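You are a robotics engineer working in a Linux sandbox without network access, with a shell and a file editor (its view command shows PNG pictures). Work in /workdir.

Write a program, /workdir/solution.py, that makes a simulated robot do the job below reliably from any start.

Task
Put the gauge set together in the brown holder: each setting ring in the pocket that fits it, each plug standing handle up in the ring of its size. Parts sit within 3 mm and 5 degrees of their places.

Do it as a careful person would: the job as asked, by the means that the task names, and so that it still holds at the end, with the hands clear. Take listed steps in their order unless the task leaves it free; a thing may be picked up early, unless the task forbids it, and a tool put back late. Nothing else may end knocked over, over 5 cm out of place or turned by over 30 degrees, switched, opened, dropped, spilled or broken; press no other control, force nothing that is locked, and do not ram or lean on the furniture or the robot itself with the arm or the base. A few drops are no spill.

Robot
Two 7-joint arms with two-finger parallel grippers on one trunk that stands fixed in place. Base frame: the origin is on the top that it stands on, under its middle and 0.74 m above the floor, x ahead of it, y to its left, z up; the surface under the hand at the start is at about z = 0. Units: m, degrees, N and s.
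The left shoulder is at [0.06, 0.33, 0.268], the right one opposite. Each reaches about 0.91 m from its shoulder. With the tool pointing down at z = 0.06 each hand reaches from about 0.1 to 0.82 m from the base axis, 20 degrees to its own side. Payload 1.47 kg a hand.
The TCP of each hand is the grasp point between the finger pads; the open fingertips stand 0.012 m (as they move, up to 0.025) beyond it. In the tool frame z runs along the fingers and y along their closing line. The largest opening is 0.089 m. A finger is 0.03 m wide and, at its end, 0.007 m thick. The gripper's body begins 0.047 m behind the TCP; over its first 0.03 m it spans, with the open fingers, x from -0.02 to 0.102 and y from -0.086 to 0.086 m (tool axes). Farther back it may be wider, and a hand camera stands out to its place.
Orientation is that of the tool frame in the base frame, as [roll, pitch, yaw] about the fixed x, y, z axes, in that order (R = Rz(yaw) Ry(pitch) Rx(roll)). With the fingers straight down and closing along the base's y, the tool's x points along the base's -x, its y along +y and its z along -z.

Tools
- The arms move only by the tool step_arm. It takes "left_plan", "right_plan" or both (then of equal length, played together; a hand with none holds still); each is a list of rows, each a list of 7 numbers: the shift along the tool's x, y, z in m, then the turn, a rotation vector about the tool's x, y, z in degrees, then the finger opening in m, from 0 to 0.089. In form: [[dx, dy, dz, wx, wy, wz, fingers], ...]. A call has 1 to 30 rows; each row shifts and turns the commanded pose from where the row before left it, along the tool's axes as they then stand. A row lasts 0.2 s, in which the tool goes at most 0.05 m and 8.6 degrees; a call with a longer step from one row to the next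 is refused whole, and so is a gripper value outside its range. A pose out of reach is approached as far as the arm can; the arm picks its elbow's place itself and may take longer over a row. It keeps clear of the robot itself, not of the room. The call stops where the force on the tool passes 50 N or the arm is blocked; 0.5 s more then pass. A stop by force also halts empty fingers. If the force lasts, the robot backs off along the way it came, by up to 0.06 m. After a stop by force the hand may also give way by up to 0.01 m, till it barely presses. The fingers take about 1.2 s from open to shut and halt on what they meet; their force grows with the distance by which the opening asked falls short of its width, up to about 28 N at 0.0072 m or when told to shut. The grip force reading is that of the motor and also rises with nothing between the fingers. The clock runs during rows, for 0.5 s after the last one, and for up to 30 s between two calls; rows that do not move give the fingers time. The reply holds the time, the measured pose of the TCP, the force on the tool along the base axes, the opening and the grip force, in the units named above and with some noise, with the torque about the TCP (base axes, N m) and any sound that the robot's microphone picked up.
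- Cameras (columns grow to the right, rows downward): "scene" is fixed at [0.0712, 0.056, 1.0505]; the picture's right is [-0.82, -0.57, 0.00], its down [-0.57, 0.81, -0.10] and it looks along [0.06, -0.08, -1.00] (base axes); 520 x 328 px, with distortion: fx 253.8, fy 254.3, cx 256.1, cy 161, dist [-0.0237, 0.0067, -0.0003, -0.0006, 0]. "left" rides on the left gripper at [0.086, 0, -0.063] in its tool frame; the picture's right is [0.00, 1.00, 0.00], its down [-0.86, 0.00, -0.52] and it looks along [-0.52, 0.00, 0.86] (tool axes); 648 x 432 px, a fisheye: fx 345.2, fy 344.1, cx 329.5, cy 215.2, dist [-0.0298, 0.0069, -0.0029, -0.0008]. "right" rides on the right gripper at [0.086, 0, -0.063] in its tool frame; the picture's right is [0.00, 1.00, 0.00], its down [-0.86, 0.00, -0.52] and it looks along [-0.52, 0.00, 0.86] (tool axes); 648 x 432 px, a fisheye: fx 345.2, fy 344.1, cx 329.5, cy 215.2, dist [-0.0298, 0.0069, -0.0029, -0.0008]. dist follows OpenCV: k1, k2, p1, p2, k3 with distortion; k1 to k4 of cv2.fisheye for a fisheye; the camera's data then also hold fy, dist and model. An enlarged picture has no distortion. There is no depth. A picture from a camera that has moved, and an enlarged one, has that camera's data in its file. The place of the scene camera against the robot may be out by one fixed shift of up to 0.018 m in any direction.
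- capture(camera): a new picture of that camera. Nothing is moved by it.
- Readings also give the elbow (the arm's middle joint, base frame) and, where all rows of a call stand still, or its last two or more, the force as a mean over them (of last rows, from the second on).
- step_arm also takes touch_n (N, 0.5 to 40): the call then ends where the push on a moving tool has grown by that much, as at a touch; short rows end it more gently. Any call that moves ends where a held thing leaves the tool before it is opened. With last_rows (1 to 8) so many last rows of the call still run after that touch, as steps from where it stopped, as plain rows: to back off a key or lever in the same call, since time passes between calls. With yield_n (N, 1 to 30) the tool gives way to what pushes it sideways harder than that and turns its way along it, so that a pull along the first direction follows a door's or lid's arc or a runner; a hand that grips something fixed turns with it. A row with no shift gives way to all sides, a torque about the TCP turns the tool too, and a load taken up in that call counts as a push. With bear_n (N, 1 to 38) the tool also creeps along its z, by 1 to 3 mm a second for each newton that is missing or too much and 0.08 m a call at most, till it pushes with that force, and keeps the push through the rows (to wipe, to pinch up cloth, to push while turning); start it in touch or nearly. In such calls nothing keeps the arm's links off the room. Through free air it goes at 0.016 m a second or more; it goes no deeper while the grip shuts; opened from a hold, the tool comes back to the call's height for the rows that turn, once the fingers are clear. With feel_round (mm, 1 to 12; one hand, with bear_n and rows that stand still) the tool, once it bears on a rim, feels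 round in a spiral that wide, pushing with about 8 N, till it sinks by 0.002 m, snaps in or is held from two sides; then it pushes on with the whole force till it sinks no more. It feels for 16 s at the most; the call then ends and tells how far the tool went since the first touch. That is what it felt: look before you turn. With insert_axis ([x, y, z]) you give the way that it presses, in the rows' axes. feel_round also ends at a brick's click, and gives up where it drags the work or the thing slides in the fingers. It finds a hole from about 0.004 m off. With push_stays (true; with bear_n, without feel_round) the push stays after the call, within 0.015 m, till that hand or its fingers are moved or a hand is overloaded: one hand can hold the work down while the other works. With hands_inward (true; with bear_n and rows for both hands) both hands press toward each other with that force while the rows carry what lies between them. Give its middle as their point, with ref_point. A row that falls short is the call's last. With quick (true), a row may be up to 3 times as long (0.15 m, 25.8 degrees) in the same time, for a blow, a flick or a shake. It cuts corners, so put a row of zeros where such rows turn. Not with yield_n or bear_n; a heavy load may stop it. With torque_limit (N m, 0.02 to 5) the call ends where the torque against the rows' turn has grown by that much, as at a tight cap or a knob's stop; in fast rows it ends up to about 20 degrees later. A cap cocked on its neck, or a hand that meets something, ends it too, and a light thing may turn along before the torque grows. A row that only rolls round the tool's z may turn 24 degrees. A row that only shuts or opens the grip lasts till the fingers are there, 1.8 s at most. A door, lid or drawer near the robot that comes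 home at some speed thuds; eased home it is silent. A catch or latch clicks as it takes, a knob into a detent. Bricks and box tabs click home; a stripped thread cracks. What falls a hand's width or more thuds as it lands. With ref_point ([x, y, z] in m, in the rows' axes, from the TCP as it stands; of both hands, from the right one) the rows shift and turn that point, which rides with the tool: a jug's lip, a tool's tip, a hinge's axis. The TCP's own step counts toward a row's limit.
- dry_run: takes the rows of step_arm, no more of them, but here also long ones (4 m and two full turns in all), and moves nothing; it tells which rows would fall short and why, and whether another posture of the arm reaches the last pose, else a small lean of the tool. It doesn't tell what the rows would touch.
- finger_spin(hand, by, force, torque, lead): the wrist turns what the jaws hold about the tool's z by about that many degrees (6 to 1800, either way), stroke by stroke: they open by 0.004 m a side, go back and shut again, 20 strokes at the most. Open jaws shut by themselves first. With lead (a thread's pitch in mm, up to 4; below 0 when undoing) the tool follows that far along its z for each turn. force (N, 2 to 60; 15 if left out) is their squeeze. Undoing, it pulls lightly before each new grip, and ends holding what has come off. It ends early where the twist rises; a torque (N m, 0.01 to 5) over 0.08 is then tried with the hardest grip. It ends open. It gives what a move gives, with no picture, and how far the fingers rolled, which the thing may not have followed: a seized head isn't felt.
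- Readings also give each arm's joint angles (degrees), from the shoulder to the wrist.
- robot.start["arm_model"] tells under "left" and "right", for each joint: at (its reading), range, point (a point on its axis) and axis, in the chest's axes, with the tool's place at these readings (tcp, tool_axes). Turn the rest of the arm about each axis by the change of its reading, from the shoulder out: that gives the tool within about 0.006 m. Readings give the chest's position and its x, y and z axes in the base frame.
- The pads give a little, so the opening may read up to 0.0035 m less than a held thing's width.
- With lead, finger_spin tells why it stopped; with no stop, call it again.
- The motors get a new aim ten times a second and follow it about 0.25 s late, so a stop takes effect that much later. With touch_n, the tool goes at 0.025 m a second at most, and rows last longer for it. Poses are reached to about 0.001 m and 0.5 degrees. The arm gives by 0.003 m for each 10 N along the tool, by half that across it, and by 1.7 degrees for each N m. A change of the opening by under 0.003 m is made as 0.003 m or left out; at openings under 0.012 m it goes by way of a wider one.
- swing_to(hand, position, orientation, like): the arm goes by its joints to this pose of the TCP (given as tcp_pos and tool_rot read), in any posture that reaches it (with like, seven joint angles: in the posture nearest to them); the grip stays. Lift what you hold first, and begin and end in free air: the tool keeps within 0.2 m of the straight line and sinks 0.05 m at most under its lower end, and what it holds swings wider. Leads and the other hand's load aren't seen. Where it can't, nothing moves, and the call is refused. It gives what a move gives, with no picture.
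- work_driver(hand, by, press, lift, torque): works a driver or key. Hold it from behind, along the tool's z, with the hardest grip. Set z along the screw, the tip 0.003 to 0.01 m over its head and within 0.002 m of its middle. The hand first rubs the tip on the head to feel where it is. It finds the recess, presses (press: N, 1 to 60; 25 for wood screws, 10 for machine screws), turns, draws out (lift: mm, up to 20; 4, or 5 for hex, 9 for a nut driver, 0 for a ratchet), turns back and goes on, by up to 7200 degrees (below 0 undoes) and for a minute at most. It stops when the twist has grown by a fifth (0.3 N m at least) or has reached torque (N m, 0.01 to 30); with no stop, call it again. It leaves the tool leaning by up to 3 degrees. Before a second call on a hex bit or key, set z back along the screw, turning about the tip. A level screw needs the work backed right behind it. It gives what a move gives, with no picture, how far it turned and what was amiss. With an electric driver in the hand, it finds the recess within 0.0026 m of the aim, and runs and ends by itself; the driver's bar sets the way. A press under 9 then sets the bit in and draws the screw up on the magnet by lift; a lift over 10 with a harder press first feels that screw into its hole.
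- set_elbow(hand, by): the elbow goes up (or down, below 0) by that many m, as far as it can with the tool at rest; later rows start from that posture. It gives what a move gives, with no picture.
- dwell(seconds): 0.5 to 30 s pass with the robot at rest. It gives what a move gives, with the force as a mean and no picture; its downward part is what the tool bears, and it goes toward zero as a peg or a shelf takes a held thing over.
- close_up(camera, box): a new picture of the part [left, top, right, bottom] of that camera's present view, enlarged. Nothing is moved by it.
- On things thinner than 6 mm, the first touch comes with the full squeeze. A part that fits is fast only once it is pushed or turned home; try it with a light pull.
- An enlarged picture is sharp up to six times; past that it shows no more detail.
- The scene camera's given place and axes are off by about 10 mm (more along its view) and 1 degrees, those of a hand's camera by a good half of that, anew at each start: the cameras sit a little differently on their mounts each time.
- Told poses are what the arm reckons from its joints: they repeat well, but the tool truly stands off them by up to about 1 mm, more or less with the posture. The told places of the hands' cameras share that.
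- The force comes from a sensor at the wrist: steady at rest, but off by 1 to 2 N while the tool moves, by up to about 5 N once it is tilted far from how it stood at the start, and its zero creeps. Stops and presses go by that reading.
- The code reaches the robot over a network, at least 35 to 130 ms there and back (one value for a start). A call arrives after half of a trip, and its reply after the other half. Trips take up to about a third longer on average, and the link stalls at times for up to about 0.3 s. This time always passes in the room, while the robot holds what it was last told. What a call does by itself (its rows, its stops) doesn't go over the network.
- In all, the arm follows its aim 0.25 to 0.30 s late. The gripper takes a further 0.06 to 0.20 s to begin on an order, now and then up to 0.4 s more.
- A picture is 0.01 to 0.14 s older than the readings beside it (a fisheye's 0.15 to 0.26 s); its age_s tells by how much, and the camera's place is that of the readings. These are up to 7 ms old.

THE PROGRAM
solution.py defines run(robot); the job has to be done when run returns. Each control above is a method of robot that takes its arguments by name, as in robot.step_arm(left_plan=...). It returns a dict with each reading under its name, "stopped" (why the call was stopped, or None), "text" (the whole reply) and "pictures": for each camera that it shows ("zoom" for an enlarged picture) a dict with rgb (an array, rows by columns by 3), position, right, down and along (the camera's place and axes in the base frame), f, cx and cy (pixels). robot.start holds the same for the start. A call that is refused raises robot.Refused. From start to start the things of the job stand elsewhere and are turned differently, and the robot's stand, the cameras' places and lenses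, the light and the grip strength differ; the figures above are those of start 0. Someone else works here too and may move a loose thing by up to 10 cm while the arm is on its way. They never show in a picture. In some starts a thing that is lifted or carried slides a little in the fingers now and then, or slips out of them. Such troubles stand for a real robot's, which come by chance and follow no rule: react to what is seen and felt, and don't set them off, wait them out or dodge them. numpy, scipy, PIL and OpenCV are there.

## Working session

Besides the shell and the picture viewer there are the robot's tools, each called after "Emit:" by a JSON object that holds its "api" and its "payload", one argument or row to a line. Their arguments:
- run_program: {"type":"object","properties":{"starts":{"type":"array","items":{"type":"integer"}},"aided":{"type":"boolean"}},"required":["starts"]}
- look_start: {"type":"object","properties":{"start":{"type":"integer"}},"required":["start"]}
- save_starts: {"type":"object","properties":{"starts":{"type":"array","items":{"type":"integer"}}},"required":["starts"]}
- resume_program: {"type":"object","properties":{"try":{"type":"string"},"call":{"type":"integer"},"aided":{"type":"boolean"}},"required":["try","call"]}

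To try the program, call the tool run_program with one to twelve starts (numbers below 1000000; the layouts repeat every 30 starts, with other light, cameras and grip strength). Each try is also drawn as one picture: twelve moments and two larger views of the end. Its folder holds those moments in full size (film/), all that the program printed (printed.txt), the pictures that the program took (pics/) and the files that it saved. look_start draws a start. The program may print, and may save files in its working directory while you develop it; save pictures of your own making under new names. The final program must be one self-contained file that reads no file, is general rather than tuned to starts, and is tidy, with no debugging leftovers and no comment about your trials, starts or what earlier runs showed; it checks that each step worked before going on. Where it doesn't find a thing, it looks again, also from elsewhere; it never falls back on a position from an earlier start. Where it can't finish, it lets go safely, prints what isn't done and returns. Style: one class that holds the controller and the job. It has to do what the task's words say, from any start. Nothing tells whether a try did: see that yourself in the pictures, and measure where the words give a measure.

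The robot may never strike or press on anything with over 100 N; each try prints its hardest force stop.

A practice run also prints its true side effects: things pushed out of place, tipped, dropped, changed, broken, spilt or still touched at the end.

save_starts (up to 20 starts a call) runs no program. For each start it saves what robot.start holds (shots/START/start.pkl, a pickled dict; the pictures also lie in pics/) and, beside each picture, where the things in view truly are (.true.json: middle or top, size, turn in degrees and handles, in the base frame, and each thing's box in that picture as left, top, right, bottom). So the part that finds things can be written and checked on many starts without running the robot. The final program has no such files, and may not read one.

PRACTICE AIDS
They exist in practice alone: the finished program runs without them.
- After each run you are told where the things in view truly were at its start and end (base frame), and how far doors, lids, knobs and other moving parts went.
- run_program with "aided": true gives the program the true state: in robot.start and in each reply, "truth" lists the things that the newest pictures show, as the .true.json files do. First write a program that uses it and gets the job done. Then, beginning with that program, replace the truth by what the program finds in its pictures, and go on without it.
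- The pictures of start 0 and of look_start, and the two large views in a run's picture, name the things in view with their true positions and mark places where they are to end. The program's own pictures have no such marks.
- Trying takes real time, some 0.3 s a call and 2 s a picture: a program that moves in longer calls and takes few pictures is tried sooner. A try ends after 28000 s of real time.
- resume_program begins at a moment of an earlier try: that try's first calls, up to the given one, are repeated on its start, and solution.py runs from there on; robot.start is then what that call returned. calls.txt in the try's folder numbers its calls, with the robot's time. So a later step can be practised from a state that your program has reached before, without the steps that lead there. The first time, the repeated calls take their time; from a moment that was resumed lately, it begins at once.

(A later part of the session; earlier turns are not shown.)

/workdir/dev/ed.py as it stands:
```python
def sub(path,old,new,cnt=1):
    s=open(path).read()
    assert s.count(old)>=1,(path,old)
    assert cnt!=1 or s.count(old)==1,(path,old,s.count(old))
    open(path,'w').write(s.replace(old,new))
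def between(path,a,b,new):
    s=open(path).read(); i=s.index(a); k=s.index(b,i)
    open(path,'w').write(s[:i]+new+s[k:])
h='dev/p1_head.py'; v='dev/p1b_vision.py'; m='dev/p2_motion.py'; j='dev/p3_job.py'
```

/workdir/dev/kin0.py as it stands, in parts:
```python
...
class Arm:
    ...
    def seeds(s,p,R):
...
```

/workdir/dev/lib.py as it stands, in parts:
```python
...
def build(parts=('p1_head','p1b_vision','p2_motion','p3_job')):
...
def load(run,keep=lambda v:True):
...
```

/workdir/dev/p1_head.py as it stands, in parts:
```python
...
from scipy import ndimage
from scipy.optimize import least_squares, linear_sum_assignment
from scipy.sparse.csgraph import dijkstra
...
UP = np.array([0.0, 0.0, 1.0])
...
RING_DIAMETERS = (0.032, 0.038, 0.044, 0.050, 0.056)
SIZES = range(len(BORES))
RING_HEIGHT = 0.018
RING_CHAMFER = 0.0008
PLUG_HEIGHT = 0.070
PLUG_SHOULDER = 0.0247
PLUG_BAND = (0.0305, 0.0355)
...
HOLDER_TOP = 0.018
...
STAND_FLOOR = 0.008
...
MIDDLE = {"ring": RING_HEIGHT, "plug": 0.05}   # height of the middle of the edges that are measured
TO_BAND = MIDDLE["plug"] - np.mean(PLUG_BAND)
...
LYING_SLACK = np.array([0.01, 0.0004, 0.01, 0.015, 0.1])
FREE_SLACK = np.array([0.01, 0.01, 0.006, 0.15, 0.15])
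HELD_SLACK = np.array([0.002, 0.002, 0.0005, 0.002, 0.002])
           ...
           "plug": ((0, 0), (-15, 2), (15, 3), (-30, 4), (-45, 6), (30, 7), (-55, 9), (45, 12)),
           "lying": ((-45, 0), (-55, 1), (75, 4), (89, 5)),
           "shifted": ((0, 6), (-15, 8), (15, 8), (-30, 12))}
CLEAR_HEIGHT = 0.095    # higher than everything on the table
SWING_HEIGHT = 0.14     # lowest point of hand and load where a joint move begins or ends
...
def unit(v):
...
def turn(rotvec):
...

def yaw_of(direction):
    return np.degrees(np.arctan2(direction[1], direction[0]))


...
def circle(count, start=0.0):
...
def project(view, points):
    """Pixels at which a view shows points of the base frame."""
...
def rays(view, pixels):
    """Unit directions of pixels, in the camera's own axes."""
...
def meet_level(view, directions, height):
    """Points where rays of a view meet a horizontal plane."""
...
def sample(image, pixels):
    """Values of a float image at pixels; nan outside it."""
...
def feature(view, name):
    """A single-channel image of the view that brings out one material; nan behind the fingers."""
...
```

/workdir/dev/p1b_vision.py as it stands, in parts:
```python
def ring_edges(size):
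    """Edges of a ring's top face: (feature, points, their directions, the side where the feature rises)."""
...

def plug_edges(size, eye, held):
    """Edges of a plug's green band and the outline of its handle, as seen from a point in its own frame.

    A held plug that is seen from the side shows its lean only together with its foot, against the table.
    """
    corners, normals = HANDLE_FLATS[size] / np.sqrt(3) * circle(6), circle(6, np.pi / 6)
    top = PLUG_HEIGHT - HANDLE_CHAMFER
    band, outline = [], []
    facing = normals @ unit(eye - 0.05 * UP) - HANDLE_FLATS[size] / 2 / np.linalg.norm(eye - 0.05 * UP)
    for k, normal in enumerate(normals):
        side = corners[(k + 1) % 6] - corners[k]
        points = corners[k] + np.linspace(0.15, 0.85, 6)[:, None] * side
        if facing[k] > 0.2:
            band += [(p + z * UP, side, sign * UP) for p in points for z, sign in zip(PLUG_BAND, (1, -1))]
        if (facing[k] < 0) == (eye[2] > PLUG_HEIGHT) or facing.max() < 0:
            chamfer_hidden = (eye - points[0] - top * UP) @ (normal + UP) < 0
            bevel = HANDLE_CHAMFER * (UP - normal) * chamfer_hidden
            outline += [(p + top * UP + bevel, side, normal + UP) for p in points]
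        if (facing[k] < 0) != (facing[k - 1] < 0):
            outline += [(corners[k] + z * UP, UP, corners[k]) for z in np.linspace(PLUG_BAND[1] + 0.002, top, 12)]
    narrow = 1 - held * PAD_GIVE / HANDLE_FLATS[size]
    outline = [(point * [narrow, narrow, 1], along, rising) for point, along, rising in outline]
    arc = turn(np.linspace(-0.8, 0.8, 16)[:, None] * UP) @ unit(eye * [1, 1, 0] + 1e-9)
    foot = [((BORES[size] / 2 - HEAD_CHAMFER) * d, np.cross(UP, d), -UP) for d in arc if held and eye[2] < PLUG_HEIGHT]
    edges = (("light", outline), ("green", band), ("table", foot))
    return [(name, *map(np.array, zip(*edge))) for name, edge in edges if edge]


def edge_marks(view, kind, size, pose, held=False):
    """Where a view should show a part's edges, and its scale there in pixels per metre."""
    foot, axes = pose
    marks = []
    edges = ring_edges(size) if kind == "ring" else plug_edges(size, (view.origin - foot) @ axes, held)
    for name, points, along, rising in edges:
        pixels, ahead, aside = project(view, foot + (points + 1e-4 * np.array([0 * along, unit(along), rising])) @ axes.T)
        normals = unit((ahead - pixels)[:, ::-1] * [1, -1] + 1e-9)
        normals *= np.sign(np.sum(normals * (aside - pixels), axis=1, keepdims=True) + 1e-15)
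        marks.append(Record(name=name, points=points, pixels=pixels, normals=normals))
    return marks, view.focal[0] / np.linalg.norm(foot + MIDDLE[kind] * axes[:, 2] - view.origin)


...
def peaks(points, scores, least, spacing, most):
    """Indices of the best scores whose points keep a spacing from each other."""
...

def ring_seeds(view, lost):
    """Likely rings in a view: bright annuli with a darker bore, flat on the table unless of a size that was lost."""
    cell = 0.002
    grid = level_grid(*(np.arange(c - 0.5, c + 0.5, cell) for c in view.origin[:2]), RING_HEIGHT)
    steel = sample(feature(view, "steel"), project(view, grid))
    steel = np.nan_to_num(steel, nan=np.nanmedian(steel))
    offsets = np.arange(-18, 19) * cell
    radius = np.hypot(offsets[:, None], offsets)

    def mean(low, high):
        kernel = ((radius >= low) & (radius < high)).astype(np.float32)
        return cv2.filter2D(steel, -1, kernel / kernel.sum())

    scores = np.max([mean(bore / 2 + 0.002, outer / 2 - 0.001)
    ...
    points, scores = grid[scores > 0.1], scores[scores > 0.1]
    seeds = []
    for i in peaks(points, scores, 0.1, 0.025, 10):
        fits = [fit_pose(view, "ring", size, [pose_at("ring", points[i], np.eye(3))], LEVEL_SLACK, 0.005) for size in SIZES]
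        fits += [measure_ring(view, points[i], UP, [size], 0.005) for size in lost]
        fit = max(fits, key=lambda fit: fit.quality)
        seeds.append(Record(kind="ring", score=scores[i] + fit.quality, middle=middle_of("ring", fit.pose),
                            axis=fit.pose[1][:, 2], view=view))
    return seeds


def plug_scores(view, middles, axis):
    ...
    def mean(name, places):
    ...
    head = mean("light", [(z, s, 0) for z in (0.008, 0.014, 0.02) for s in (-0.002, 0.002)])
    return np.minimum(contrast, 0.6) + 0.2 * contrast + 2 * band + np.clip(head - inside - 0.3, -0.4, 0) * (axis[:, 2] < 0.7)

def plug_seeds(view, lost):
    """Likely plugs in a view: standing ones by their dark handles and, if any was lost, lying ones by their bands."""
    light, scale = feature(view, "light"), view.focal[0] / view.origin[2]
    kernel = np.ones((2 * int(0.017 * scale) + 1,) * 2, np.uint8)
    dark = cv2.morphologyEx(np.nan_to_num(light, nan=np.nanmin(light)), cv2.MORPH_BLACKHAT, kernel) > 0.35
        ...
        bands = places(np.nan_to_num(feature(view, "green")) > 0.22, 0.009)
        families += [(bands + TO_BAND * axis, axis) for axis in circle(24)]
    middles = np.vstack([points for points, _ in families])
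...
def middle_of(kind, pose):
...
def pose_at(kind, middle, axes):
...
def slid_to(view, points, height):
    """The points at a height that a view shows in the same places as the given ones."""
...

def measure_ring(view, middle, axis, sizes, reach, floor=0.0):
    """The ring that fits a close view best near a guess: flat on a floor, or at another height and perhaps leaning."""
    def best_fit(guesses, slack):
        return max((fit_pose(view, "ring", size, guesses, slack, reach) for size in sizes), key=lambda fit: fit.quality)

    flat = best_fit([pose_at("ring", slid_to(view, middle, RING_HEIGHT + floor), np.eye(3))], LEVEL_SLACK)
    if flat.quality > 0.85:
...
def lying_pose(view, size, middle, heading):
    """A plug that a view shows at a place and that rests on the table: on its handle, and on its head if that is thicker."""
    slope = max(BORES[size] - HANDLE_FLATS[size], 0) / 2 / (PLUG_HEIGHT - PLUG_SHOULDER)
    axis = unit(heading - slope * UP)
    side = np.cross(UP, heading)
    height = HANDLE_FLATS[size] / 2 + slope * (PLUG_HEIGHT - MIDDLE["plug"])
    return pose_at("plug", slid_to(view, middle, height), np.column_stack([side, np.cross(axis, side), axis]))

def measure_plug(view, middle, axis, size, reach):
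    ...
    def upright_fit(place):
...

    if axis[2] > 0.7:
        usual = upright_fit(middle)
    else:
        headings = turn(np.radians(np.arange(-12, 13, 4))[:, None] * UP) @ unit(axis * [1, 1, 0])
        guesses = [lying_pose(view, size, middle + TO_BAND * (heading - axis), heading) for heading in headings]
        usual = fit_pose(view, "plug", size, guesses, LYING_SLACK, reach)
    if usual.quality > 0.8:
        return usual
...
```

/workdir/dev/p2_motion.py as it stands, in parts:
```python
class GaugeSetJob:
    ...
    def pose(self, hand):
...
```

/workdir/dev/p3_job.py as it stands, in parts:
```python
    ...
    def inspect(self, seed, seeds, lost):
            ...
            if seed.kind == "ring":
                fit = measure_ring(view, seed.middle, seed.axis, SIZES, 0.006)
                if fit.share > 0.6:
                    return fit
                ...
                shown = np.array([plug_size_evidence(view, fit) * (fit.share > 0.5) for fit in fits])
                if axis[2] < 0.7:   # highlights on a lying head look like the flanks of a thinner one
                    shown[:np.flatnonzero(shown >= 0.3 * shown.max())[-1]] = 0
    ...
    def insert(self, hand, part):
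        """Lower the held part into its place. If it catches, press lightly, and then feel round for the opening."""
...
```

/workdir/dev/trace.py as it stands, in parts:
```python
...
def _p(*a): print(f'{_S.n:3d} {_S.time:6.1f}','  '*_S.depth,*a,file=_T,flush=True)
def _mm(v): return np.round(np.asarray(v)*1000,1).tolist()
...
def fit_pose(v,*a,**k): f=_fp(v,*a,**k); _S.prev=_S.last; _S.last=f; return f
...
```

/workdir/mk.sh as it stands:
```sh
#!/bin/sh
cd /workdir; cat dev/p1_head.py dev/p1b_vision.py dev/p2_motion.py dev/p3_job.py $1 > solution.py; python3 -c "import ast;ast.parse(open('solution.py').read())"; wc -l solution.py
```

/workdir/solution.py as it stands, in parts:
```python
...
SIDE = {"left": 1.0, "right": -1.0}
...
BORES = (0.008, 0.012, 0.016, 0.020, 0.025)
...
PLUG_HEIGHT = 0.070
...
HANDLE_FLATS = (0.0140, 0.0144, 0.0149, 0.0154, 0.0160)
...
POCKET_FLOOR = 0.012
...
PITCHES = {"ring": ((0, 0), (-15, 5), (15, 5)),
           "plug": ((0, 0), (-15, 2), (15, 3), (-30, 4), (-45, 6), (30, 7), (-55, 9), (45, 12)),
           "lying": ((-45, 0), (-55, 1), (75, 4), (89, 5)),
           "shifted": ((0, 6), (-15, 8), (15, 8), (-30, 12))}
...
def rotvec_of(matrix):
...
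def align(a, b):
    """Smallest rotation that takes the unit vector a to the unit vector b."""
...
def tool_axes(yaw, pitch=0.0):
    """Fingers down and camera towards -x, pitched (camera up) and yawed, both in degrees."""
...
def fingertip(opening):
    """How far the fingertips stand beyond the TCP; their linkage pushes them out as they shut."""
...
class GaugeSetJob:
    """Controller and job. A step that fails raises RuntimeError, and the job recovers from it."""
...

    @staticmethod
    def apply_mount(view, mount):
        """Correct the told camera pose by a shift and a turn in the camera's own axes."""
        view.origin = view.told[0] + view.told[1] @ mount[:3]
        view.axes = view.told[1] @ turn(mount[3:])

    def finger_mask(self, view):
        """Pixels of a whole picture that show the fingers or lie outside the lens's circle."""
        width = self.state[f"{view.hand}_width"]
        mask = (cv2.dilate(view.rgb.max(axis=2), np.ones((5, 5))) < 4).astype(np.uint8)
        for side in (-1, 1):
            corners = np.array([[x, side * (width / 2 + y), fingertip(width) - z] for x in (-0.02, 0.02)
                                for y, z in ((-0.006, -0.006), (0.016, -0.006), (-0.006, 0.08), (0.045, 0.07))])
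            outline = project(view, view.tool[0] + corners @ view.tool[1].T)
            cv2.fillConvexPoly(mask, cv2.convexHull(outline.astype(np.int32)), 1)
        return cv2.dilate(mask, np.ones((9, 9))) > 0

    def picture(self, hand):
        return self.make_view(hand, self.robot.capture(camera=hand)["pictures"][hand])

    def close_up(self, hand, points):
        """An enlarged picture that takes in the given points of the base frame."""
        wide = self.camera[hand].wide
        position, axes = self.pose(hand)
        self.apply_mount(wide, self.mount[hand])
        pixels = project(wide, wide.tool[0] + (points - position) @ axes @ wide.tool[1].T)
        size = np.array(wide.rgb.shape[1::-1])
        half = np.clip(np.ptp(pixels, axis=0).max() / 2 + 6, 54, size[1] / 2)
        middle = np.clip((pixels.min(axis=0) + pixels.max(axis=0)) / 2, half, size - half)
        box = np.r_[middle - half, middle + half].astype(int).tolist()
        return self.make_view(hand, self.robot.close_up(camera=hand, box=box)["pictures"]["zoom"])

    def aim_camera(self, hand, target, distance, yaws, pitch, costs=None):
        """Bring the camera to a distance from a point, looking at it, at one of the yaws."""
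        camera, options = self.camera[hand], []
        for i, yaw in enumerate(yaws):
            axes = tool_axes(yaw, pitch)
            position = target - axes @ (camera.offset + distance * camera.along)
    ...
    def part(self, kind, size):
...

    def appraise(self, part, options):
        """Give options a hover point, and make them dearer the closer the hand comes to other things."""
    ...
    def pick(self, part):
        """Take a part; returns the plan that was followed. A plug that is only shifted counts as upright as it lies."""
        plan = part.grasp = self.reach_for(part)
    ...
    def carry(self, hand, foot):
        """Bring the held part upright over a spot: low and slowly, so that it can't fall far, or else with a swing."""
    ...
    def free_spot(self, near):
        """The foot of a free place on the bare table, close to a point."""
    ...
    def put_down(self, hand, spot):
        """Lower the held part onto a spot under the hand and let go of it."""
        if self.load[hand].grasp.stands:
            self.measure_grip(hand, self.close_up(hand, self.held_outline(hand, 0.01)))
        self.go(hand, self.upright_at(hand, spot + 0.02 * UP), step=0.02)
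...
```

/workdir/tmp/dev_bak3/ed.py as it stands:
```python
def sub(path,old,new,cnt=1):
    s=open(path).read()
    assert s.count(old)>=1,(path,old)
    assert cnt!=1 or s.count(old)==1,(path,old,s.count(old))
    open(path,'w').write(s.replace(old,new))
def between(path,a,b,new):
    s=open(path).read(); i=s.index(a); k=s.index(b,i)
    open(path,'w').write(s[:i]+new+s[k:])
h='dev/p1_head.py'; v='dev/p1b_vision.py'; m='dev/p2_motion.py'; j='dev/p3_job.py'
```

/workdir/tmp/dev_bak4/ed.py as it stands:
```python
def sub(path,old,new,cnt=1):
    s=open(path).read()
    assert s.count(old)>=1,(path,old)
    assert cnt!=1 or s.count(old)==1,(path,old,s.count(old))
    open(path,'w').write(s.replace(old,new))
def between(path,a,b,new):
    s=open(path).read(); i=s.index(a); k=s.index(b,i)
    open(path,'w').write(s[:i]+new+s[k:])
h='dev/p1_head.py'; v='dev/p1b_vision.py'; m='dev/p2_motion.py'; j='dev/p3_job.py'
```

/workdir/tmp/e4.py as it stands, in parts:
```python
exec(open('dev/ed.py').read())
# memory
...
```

View /workdir/tmp/a.png

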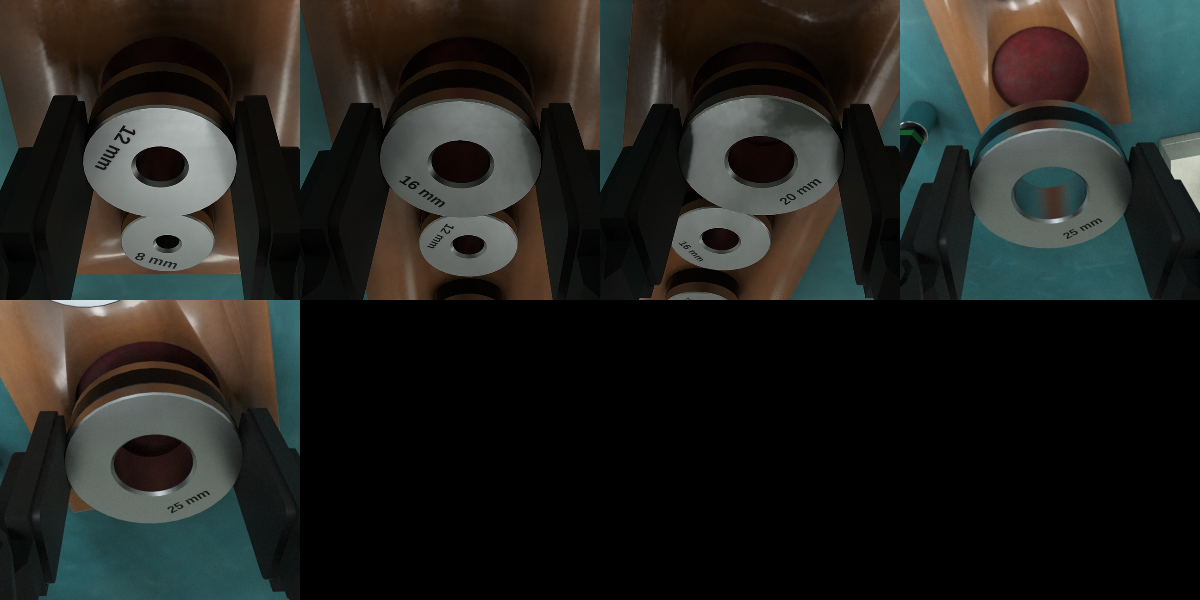

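```bash
cd /workdir && cat > tmp/e60.py <<'E'
exec(open('dev/ed.py').read())
sub(h,"from scipy.optimize import least_squares, linear_sum_assignment","from scipy.optimize import least_squares")
sub(h,"RING_CHAMFER = 0.0008\n","RING_CHAMFER = 0.0008\nRING_BAND = (0.005, 0.013)\n")
sub(h,"FREE_SLACK = ","ON_EDGE_SLACK = np.array([0.01, 0.002, 0.01, 0.01, 0.1])\nFREE_SLACK = ")
sub(h,'''           "lying": ((-45, 0), (-55, 1), (75, 4), (89, 5)),
''','''           "lying ring": ((-32, 0),),
           "lying plug": ((-45, 0), (-55, 1), (75, 4), (89, 5)),
''')
sub(h,'''def yaw_of(direction):''','''def is_lying(axis):
    """Whether a part with this axis lies on its side; a ring then stands on its edge."""
    return axis[2] < 0.7


def yaw_of(direction):''')
sub(v,'''def plug_edges(size, eye, held):''','''def band_edges(size, eye):
    """Sides and ends of the dark band round a ring, as seen from a point in its own frame."""
    radius, facing = RING_DIAMETERS[size] / 2, unit(eye * [1, 1, 0] + 1e-9)
    grazing = np.arccos(min(radius / np.linalg.norm(eye[:2]), 1))
    sides = [(radius * d + z * UP, np.cross(UP, d), sign * UP)
             for d in turn(np.linspace(-0.7, 0.7, 16)[:, None] * grazing * UP) @ facing for z, sign in zip(RING_BAND, (-1, 1))]
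    ends = [(radius * d + z * UP, UP, d)
            for d in turn([grazing * UP, -grazing * UP]) @ facing for z in np.linspace(*RING_BAND, 10)[2:-2]]
    return [("light", *map(np.array, zip(*edge))) for edge in (sides, ends)]


def plug_edges(size, eye, held):''')
sub(v,'''    marks = []
    edges = ring_edges(size) if kind == "ring" else plug_edges(size, (view.origin - foot) @ axes, held)
''','''    eye, marks = (view.origin - foot) @ axes, []
    if kind == "plug":
        edges = plug_edges(size, eye, held)
    else:
        edges = band_edges(size, eye) if is_lying(axes[:, 2]) else ring_edges(size)
''')
sub(v,'''def ring_seeds(view, lost):''','''def places_of(view, mask, height):
    """Evenly spaced points at a height that a view shows within a mask, as far as it shows them well."""
    stride = max(int(0.0018 * view.focal[0] / view.origin[2]), 1)
    points = meet_level(view, rays(view, np.argwhere(mask[::stride, ::stride])[:, ::-1] * stride), height)
    return points[np.linalg.norm(points - view.origin, axis=1) < 0.62]


def dark_places(view, height):
    """Points at a height where a view shows something dark and narrow."""
    light = feature(view, "light")
    kernel = np.ones((2 * int(0.017 * view.focal[0] / view.origin[2]) + 1,) * 2, np.uint8)
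    dark = cv2.morphologyEx(np.nan_to_num(light, nan=np.nanmin(light)), cv2.MORPH_BLACKHAT, kernel) > 0.35
    return places_of(view, ndimage.binary_erosion(dark & ~view.hidden, np.ones((3, 3))), height)


def on_edge_seeds(view, size):
    """Likely rings of a size that stand on their edge: dark bands with lighter steel on both sides.

    The axis of each points to the middle of the work space, from where a hand has room to come.
    """
    radius = RING_DIAMETERS[size] / 2
    centres = dark_places(view, 2 * radius) - radius * UP
    centres, axes = np.repeat(centres, 12, axis=0), np.tile(circle(24)[:12], (len(centres), 1))
    axes *= np.sign(np.sum(axes * (WORK_SPACE - centres), axis=1, keepdims=True) + 1e-9)
    side = unit(np.cross(axes, view.origin - centres))
    arc = np.array([np.cos(a) * np.cross(side, axes) + np.sin(a) * side for a in np.linspace(-1, 1, 7)])
    light = [sample(feature(view, "light"), project(view, centres + radius * arc + z * axes)) for z in (0, -0.0065, 0.0065)]
    scores = np.clip(np.minimum(*light[1:]) - light[0], -0.3, 0.7).mean(axis=0)
    fits = [(scores[i], measure_ring(view, centres[i] + RING_HEIGHT / 2 * axes[i], axes[i], [size], 0.005))
            for i in peaks(centres, scores, 0.25, 0.03, 4)]
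    return [seed_from(view, score, fit) for score, fit in fits if fit.share > 0.4]


def seed_from(view, score, fit):
    return Record(kind=fit.kind, score=score + fit.quality, middle=middle_of(fit.kind, fit.pose), axis=fit.pose[1][:, 2], view=view)


def ring_seeds(view, lost):''')
sub(v,'''    seeds = []
    for i in peaks(points, scores, 0.1, 0.025, 10):''','''    seeds = [seed for size in lost for seed in on_edge_seeds(view, size)]
    for i in peaks(points, scores, 0.1, 0.025, 10):''')
between(v,'''        fit = max(fits, key=lambda fit: fit.quality)
        seeds.append(Record(kind="ring"''','''    return seeds
''','''        seeds.append(seed_from(view, scores[i], max(fits, key=lambda fit: fit.quality)))
''')
between(v,'''    light, scale = feature(view, "light"), view.focal[0] / view.origin[2]
''','''        families += [(bands''','''    families = [(dark_places(view, MIDDLE["plug"] + STAND_FLOOR / 2), UP)]
    if lost:
        bands = places_of(view, np.nan_to_num(feature(view, "green")) > 0.22, 0.009)
''')
sub(v,'''    """The ring that fits a close view best near a guess: flat on a floor, or at another height and perhaps leaning."""
    def best_fit(guesses, slack):
        return max((fit_pose(view, "ring", size, guesses, slack, reach) for size in sizes), key=lambda fit: fit.quality)

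''','''    """The ring that fits a close view best near a guess: on its edge, flat on a floor, or raised and perhaps leaning."""
    def best_fit(guesses, slack):
        return max((fit_pose(view, "ring", size, guesses, slack, reach) for size in sizes), key=lambda fit: fit.quality)

    if is_lying(axis):
        fits = [best_fit([pose_at("ring", slid_to(view, middle, RING_DIAMETERS[sizes[0]] / 2 + height), lying_axes(heading))
                          for heading in headings_near(axis)], ON_EDGE_SLACK) for height in (0.0, HOLDER_TOP - 0.003)]
        return fits[1] if fits[1].quality > fits[0].quality + 0.1 else fits[0]
''')
sub(v,'''def measure_ring(view''','''def headings_near(axis):
    return turn(np.radians(np.arange(-12, 13, 4))[:, None] * UP) @ unit(axis * [1, 1, 0])


def lying_axes(axis):
    """Axes of a lying part: across it and level, upward, and along it."""
    side = unit(np.cross(UP, axis))
    return np.column_stack([side, np.cross(axis, side), axis])


def measure_ring(view''')
sub(v,'''    axis = unit(heading - slope * UP)
    side = np.cross(UP, heading)
''','')
sub(v,'''np.column_stack([side, np.cross(axis, side), axis]))''','''lying_axes(unit(heading - slope * UP)))''')
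sub(v,'''    if axis[2] > 0.7:
        usual = upright_fit(middle)
    else:
        headings = turn(np.radians(np.arange(-12, 13, 4))[:, None] * UP) @ unit(axis * [1, 1, 0])
        guesses = [lying_pose(view, size, middle + TO_BAND * (heading - axis), heading) for heading in headings]
        usual = fit_pose(view, "plug", size, guesses, LYING_SLACK, reach)
''','''    if is_lying(axis):
        guesses = [lying_pose(view, size, middle + TO_BAND * (heading - axis), heading) for heading in headings_near(axis)]
        usual = fit_pose(view, "plug", size, guesses, LYING_SLACK, reach)
    else:
        usual = upright_fit(middle)
''')
sub(v,"* (axis[:, 2] < 0.7)","* is_lying(axis.T)")
sub(h,"CLEAR_HEIGHT = ","WORK_SPACE = np.array([0.38, 0.0, 0.0])   # where both hands move freely\nCLEAR_HEIGHT = ")
sub(j,"if axis[2] < 0.7:   # highlights","if is_lying(axis):   # highlights")
sub(j,"fit = measure_ring(view, seed.middle, seed.axis, SIZES, 0.006)\n                if fit.share > 0.6:",
      "fit = measure_ring(view, seed.middle, seed.axis, lost if is_lying(seed.axis) else SIZES, 0.006)\n                if fit.share > (0.4 if is_lying(seed.axis) else 0.6):")
E
python3 tmp/e60.py && cat > tmp/t53.py <<'E'
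import sys,time; sys.path.insert(0,'dev')
from lib import *
ns=build(); globals().update(ns)
ims=[]
L=load('023_start37',lambda v:any('ring' in t['name'] and 70<t['tilt']<110 for t in v.truth))
for v in L['views']:
    if v.rgb is None or v.dist is None: continue
    T=[t for t in v.truth if 'ring' in t['name'] and 70<t['tilt']<110][0]
    c=np.array(T['centre']); p=project(v,c); d=np.linalg.norm(c-v.origin)
    t=time.time(); S=on_edge_seeds(v,0); t=time.time()-t
    out=[f"{s.score:.2f}@{np.round((s.middle-0.009*s.axis-c)*1000,1)} y{yaw_of(s.axis):.0f}" for s in S]
    print(v.n,f'd {d:.2f} el {np.degrees(np.arcsin((v.origin[2]-c[2])/d)):.0f} px {np.round(p)} t{t:.1f}',*out)
E
python3 tmp/t53.py
```

```text
229 d 0.30 el 78 px [376. 173.] t0.4 1.64@[-0.5  0.2  0.2] y41
232 d 0.31 el 73 px [358. 216.] t0.3 1.57@[-0.6 -0.1  0.4] y41
235 d 0.41 el 56 px [304. 251.] t0.7 1.47@[0.3 0.5 0.6] y41
238 d 0.45 el 57 px [305. 440.] t0.5
241 d 0.49 el 44 px [127. 246.] t0.5
244 d 0.52 el 46 px [132. 414.] t0.5
247 d 0.65 el 31 px [ 25. 240.] t0.6 1.14@[  91.5 -183.2    0.3] y119
250 d 0.68 el 34 px [ 27. 378.] t0.4 0.85@[ 3.969e+02 -1.563e+02  3.000e-01] y180
254 d 0.45 el 47 px [488. 255.] t0.7 1.39@[101.9 -64.1   0.3] y76 1.41@[12.5  9.7 15.3] y41
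257 d 0.50 el 49 px [481. 430.] t0.6
260 d 0.55 el 37 px [587. 249.] t0.6
263 d 0.59 el 40 px [582. 403.] t0.7
267 d 0.29 el 86 px [347. 135.] t0.3 1.65@[-0.4  0.5  0. ] y41
272 d 0.47 el 24 px [213. 490.] t0.5 0.70@[356.9  49.4   1.5] y-117
278 d 0.30 el 84 px [298. 142.] t0.4 1.66@[-0.3  0.5  0. ] y41
281 d 0.37 el 52 px [399. 266.] t0.4 1.53@[-0.2  0.5  0.7] y41
284 d 0.45 el 47 px [522. 412.] t0.6
287 d 0.48 el 37 px [249. 355.] t0.4 1.51@[-0.1  0.1  0.9] y41
290 d 0.49 el 42 px [364. 524.] t0.5 0.90@[ 151.1 -476.6    0.8] y150
293 d 0.67 el 26 px [167. 397.] t0.3 1.23@[ 174.  -439.5   15.7] y21 1.05@[ 183.6 -379.8    1.1] y10
296 d 0.63 el 32 px [238. 571.] t0.3 0.56@[ 173.6 -388.5    1.1] y55 0.65@[ 225.  -394.5    0.4] y167
300 d 0.39 el 47 px [570. 156.] t0.3 1.35@[100.7 -65.6   0.2] y76 1.31@[  90.2 -119.9    0.3] y42 1.09@[1.315e+02 3.870e+01 1.000e-01] y-95
303 d 0.53 el 39 px [630. 289.] t0.8 1.21@[2.321e+02 3.769e+02 3.000e-01] y172 1.15@[100.4 -60.8   0.2] y59 1.36@[109.6   9.1  15.3] y49
306 d 0.48 el 36 px [656.  76.] t0.4
314 d 0.26 el 55 px [527.  49.] t0.4 1.58@[-0.6  0.4  0.7] y41
324 d 0.58 el 19 px [302. 536.] t0.4
333 d 0.23 el 57 px [152. 210.] t0.5 1.57@[-0.9  0.5 -0.4] y40 1.05@[  85.1 -189.2    0.6] y49
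338 d 0.30 el 76 px [281. 187.] t0.4 1.61@[-0.5  0.2  0. ] y41
343 d 0.45 el 25 px [616. 374.] t0.5
348 d 0.31 el 73 px [312. 223.] t0.4
351 d 0.33 el 66 px [272. 180.] t0.6 1.52@[-0.4  0.4  0.6] y41
354 d 0.41 el 55 px [143. 335.] t0.6
357 d 0.39 el 51 px [91. 45.] t0.6 1.64@[-0.8  0.1 -0.1] y41 0.83@[ 180.3 -462.6    0.8] y20 1.08@[ 187.1 -400.7   15.9] y11
360 d 0.52 el 40 px [ 39. 201.] t0.5 1.48@[ 0.6 -0.7  0.6] y41
363 d 0.55 el 33 px [ -2. -24.] t0.2 1.09@[  71.  -318.     1.5] y92 0.98@[ 149.7 -544.2   14.8] y9
366 d 0.69 el 29 px [-25. 205.] t0.4 0.95@[  93.  -184.8   -0. ] y117 1.09@[  89.3 -253.6    0.3] y118
370 d 0.42 el 45 px [431. 300.] t0.4 1.33@[1.  1.4 0.8] y40 1.23@[100.1  -3.3   0.7] y86
373 d 0.43 el 52 px [302. 466.] t0.5
376 d 0.55 el 32 px [502. 349.] t0.5
379 d 0.52 el 41 px [411. 520.] t0.5
384 d 0.59 el 19 px [299. 534.] t0.4
392 d 0.49 el 23 px [278. 513.] t0.3 0.83@[ 2.649e+02  4.391e+02 -4.000e-01] y-2
399 d 0.53 el 23 px [288. 515.] t0.4 1.00@[265.7 445.6  -0.9] y-165
406 d 0.47 el 24 px [222. 494.] t0.3 0.83@[ 1.928e+02  4.932e+02 -4.000e-01] y-2 0.75@[ 1.928e+02  3.892e+02 -2.000e-01] y-169
413 d 0.56 el 21 px [123. 470.] t0.3
419 d 0.30 el 83 px [360. 144.] t0.2 1.67@[-0.4  0.1  0.1] y41
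422 d 0.30 el 76 px [376. 190.] t0.3 1.64@[-0.6  0.1  0.1] y41
425 d 0.41 el 56 px [303. 250.] t0.5 1.44@[-0.3  0.2  0.6] y41
428 d 0.45 el 57 px [305. 440.] t0.4
431 d 0.49 el 44 px [128. 246.] t0.4
434 d 0.52 el 46 px [132. 415.] t0.4
437 d 0.65 el 31 px [ 24. 240.] t0.4 1.12@[  91.7 -182.5    0.2] y118
440 d 0.68 el 34 px [ 27. 379.] t0.3
444 d 0.45 el 47 px [487. 255.] t0.5 1.37@[101.7 -64.    0.3] y76 1.34@[1.  0.7 0.7] y40
447 d 0.50 el 49 px [481. 430.] t0.4
450 d 0.55 el 37 px [587. 249.] t0.4
453 d 0.59 el 40 px [580. 401.] t0.5
457 d 0.29 el 86 px [313. 133.] t0.3 1.66@[-0.3  0.4  0.2] y41 0.94@[ 8.370e+01 -2.707e+02  2.000e-01] y67
462 d 0.42 el 28 px [475. 459.] t0.3 1.37@[ 7.150e+01 -3.155e+02 -3.000e-01] y93
468 d 0.30 el 78 px [280. 172.] t0.3 1.64@[-0.2  0.2  0.1] y41
471 d 0.37 el 52 px [399. 265.] t0.3 1.53@[-0.3  0.6  0.4] y40
474 d 0.45 el 47 px [521. 412.] t0.4
477 d 0.48 el 37 px [248. 356.] t0.3 1.44@[ 0.1 -0.5  1.1] y41
480 d 0.49 el 42 px [365. 524.] t0.4 0.86@[ 151.2 -476.3    0.7] y150
483 d 0.67 el 26 px [166. 396.] t0.3 1.27@[ 171.6 -433.     1.3] y21 0.91@[ 1.853e+02 -3.736e+02 -2.000e-01] y-3
486 d 0.63 el 32 px [237. 572.] t0.2 0.70@[ 170.8 -386.1    0. ] y55
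490 d 0.39 el 47 px [570. 157.] t0.3 1.41@[0.4 0.4 0.9] y40 1.20@[ 92.6 -59.9   0.2] y39 1.08@[131.4  38.7   0. ] y-95
493 d 0.53 el 39 px [630. 290.] t0.7 1.36@[-0.8 -0.2  0.8] y42
496 d 0.48 el 36 px [656.  77.] t0.3
504 d 0.25 el 53 px [477. -35.] t0.3 1.14@[-1.255e+02  5.300e+00  1.000e-01] y90
514 d 0.59 el 19 px [301. 537.] t0.3 0.82@[254.6 459.9  14.5] y-174
521 d 0.31 el 73 px [344. 224.] t0.3 1.55@[-0.4 -0.1  0.5] y41
526 d 0.21 el 72 px [309.  15.] t0.3 1.21@[  84.2 -262.6    0.6] y69 1.13@[-0.5 -0.1  0.1] y41 1.03@[ 8.58e+01 -1.94e+02  1.00e-01] y62
533 d 0.33 el 38 px [ 263. -170.] t0.3 0.90@[ 184.5 -464.7    0.6] y23
539 d 0.31 el 73 px [296. 215.] t0.3
544 d 0.44 el 26 px [675. 271.] t0.4 0.76@[367.9 -26.7  14.5] y168
549 d 0.33 el 66 px [270. 181.] t0.5 1.53@[-0.3  0.5  0.5] y41
552 d 0.41 el 55 px [141. 335.] t0.5
555 d 0.39 el 51 px [90. 46.] t0.5 1.59@[-0.9  0.4 -0.1] y42 1.03@[ 192.1 -418.2    0.5] y14
558 d 0.52 el 41 px [ 38. 202.] t0.4 1.47@[-0.3 -0.4  0.6] y42
561 d 0.55 el 33 px [ -1. -26.] t0.2 1.08@[  71.1 -318.2    1.5] y92
564 d 0.69 el 29 px [-24. 205.] t0.4 0.93@[ 9.290e+01 -1.848e+02 -1.000e-01] y117
568 d 0.42 el 45 px [431. 300.] t0.3 1.30@[1.2 1.6 0.9] y44 1.17@[99.8 -3.   0.7] y85
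571 d 0.43 el 52 px [302. 467.] t0.5 1.13@[1.302e+02 3.810e+01 1.000e-01] y-94
574 d 0.55 el 32 px [502. 348.] t0.3 0.76@[ 82.6 581.4   0. ] y-94
577 d 0.52 el 41 px [412. 520.] t0.6
582 d 0.59 el 19 px [301. 537.] t0.4
589 d 0.49 el 23 px [279. 512.] t0.3 0.90@[265.4 439.3  -0.7] y-1
596 d 0.47 el 24 px [223. 494.] t0.3
603 d 0.56 el 21 px [122. 468.] t0.4
610 d 0.52 el 21 px [181. 497.] t0.3 0.92@[197.2 390.8  -0.6] y5 0.82@[ 1.971e+02  4.976e+02 -2.000e-01] y-5
657 d 0.39 el 49 px [ 84. 120.] t0.3 1.61@[-0.4  0.2  0.2] y40
662 d 0.35 el 33 px [-11. 127.] t0.4
```

```bash
cd /workdir && cat > tmp/t53.py <<'E'
import sys,time; sys.path.insert(0,'dev')
from lib import *
ns=build()
_sf=ns['seed_from']
def sf(view,score,fit): s=_sf(view,score,fit); s.fit=fit; s.t=score; return s
ns['seed_from']=sf
globals().update(ns)
L=load('023_start37',lambda v:any('ring' in t['name'] and 70<t['tilt']<110 for t in v.truth))
A=[];B=[]
for v in L['views']:
    if v.rgb is None or v.dist is None: continue
    T=[t for t in v.truth if 'ring' in t['name'] and 70<t['tilt']<110][0]
    c=np.array(T['centre'])
    for s in on_edge_seeds(v,0):
        (A if np.linalg.norm(s.middle-0.009*s.axis-c)<0.025 else B).append(f"{s.t:.2f}/{s.fit.quality:.2f}/{s.fit.shares[0]:.2f},{s.fit.shares[1]:.2f}")
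print('true',*A);print('false',*B)
E
python3 tmp/t53.py
```

```text
true 0.70/0.94/1.00,1.00 0.70/0.87/1.00,1.00 0.70/0.77/0.97,0.67 0.64/0.78/0.88,1.00 0.70/0.95/1.00,1.00 0.70/0.96/1.00,1.00 0.70/0.83/1.00,0.75 0.69/0.81/1.00,0.83 0.70/0.88/1.00,0.92 0.70/0.87/1.00,0.83 0.70/0.91/1.00,1.00 0.70/0.82/0.97,0.75 0.70/0.94/1.00,1.00 0.70/0.78/1.00,0.83 0.66/0.67/0.97,0.58 0.70/0.97/1.00,1.00 0.70/0.94/1.00,1.00 0.70/0.74/0.94,0.67 0.64/0.70/0.97,0.58 0.70/0.96/1.00,1.00 0.70/0.94/1.00,1.00 0.70/0.83/1.00,0.75 0.66/0.79/1.00,0.83 0.67/0.74/0.97,0.58 0.56/0.80/0.97,1.00 0.70/0.85/1.00,1.00 0.54/0.59/0.69,0.50 0.70/0.83/0.97,0.83 0.69/0.90/1.00,1.00 0.70/0.77/1.00,0.83 0.60/0.70/0.97,0.83 0.70/0.91/1.00,0.83
false 0.60/0.54/0.78,0.42 0.44/0.41/0.53,0.67 0.67/0.72/0.91,0.50 0.31/0.38/0.53,0.75 0.39/0.51/0.75,1.00 0.51/0.72/0.88,1.00 0.46/0.59/0.84,1.00 0.28/0.28/0.53,1.00 0.27/0.38/0.50,0.50 0.67/0.68/0.91,0.50 0.64/0.67/0.88,0.50 0.64/0.46/0.66,0.50 0.70/0.51/0.84,0.50 0.58/0.58/0.81,0.50 0.57/0.79/0.91,1.00 0.61/0.43/0.72,0.42 0.52/0.30/0.62,0.58 0.49/0.59/0.66,1.00 0.64/0.45/0.47,0.75 0.45/0.53/0.50,1.00 0.57/0.38/0.69,0.42 0.55/0.54/0.72,0.50 0.57/0.66/0.97,0.50 0.50/0.33/0.47,0.42 0.56/0.44/0.47,0.58 0.39/0.44/0.66,0.42 0.39/0.37/0.41,0.50 0.60/0.52/0.78,0.42 0.65/0.72/0.88,0.50 0.48/0.46/0.72,0.42 0.70/0.67/0.72,1.00 0.37/0.49/0.69,0.92 0.55/0.72/0.94,1.00 0.47/0.44/0.62,0.58 0.29/0.41/0.50,0.83 0.64/0.56/0.84,0.50 0.62/0.45/0.69,0.50 0.70/0.44/0.53,0.42 0.45/0.37/0.44,0.50 0.60/0.61/0.81,0.50 0.54/0.50/0.72,0.50 0.45/0.45/0.66,0.50 0.41/0.35/0.44,0.67 0.53/0.50/0.72,0.50 0.63/0.45/0.47,0.83 0.54/0.39/0.69,0.50 0.52/0.65/0.94,0.50 0.66/0.47/0.62,0.50 0.42/0.34/0.50,0.42 0.52/0.39/0.53,0.50 0.59/0.33/0.50,0.50 0.52/0.31/0.44,0.42
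```

```bash
cd /workdir && cat > tmp/e61.py <<'E'
exec(open('dev/ed.py').read())
sub(v,"for score, fit in fits if fit.share > 0.4]","for score, fit in fits if fit.share > 0.55 and fit.quality > 0.7]")
sub(j,"if fit.share > (0.4 if is_lying(seed.axis) else 0.6):","if fit.share > 0.6:")
between(j,'''    @staticmethod
    def grasps(part):''','''    def appraise(''','''    @staticmethod
    def grasps(part):
        """Groups of grasps of a part, cheapest first. With those that are not for standing it up, a lying part is shifted."""
        axes, plug, lying = part.pose[1], part.kind == "plug", is_lying(part.pose[1][:, 2])
        if plug:
            along, width = 0.055, HANDLE_FLATS[part.size]
            holds = ((0, along, width), (0, 0.012, BORES[part.size]), (90, PLUG_HEIGHT / 2, PLUG_HEIGHT))
        else:
            along, width = 0.0224, RING_DIAMETERS[part.size]
            holds = ((0, RING_HEIGHT / 2, width), (90, RING_HEIGHT / 2, RING_HEIGHT))
        lean = align(UP, axes[:, 2])
        for pitch, cost in PITCHES["lying " * lying + part.kind]:
            first = np.sign(pitch) * lean[2] if lying else axes[:, 0] @ lean
            group = []
            for step in range(1 if lying else 24):
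                tool = lean @ tool_axes(yaw_of(first) + 15 * step, pitch)
                awkward = (0, 3, 6, 3)[step % 4] * plug + 30 * abs(tool[2, 1])
                group.append(Record(axes=tool, along=along, width=width, stands=True, cost=cost + awkward))
            yield group
        for pitch, cost in PITCHES["shifted"] if lying else ():
            yield [Record(axes=tool_axes(yaw_of(axes[:, 2]) + yaw + back, pitch), along=along, width=width,
                          stands=False, cost=cost) for yaw, along, width in holds for back in (0, 180)]

    @staticmethod
    def grasp_pose(part, grasp):
        """Where the tool takes a part, with the fingertips clear of what it rests on or will be set into."""
        foot, axis, axes = part.pose[0], part.pose[1][:, 2], grasp.axes
        if part.kind == "ring" and not is_lying(axis):
            tips = foot + (HOLDER_TOP - POCKET_FLOOR + 0.0017 + 0.015 * abs(axis @ axes[:, 0])) * axis
        else:
            point = foot + grasp.along * axis
            tips = point + 0.015 * axes[:, 2]
            if is_lying(axis):
                tips[2] = max(point[2] - (0.014 if part.kind == "ring" else 0.009), 0.002) + 0.015 * abs(axes[2, 0])
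        return tips + grasp.aside * np.cross(axes[:, 1], UP) - fingertip(grasp.width) * axes[:, 2], axes

''')
sub(j,'''        if self.load[hand].grasp.stands:
            self.measure_grip''','''        if self.load[hand].kind == "plug" and self.load[hand].grasp.stands:
            self.measure_grip''')
sub(j,"A plug that is only shifted","A part that is only shifted")
E
python3 tmp/e61.py && cat > dev/edge.py <<'E'

_assemble=GaugeSetJob.assemble; _gp=GaugeSetJob.grasp_pose
def _edge_assemble(self,part):
    if not hasattr(self,'rng'): self.rng=np.random.default_rng(int(abs(self.pockets[0,1]+self.mount['left'][0])*1e6))
    if part.kind=='plug': part.done=True; return
    if getattr(part,'edged',False) or part.pose is None: return _assemble(self,part)
    part.edged=True
    old=PITCHES['ring']; PITCHES['ring']=((-32,0),)
    GaugeSetJob.grasp_pose=staticmethod(lambda p,g:(_gp(p,g)[0]-0.006*UP,g.axes))
    try: plan=self.pick(part)
    finally: PITCHES['ring']=old; GaugeSetJob.grasp_pose=staticmethod(_gp)
    hand=plan.hand; R=RING_DIAMETERS[part.size]/2
    g=part.grip; side=g[1]@turn(rotvec_of(g[1].T@turn([0,-np.pi/2,0])@g[1]))
    c=g[0]+0.009*g[1][:,2]
    for sgn in (1,-1):
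        ax=turn([0,sgn*np.pi/2,0])@g[1]
        if ax[2,2]<0: break
    part.grip=(c-R*ax[:,2],ax); part.grasp.stands=False; part.plans=[]
    for _ in range(6):
        spot=self.free_spot(np.array([self.rng.uniform(0.12,0.5),SIDE[hand]*self.rng.uniform(-0.1,0.25)]))
        if self.carry(hand,spot): break
    self.put_down(hand,spot); _p('TEST EDGE',_mm(spot))
GaugeSetJob.assemble=_edge_assemble
GaugeSetJob.final_check=lambda self:None
E
./mk.sh "dev/trace.py dev/edge.py" && python3 -m pyflakes solution.py | head
```

```text
1773 solution.py
python3.13: No module named pyflakes
```

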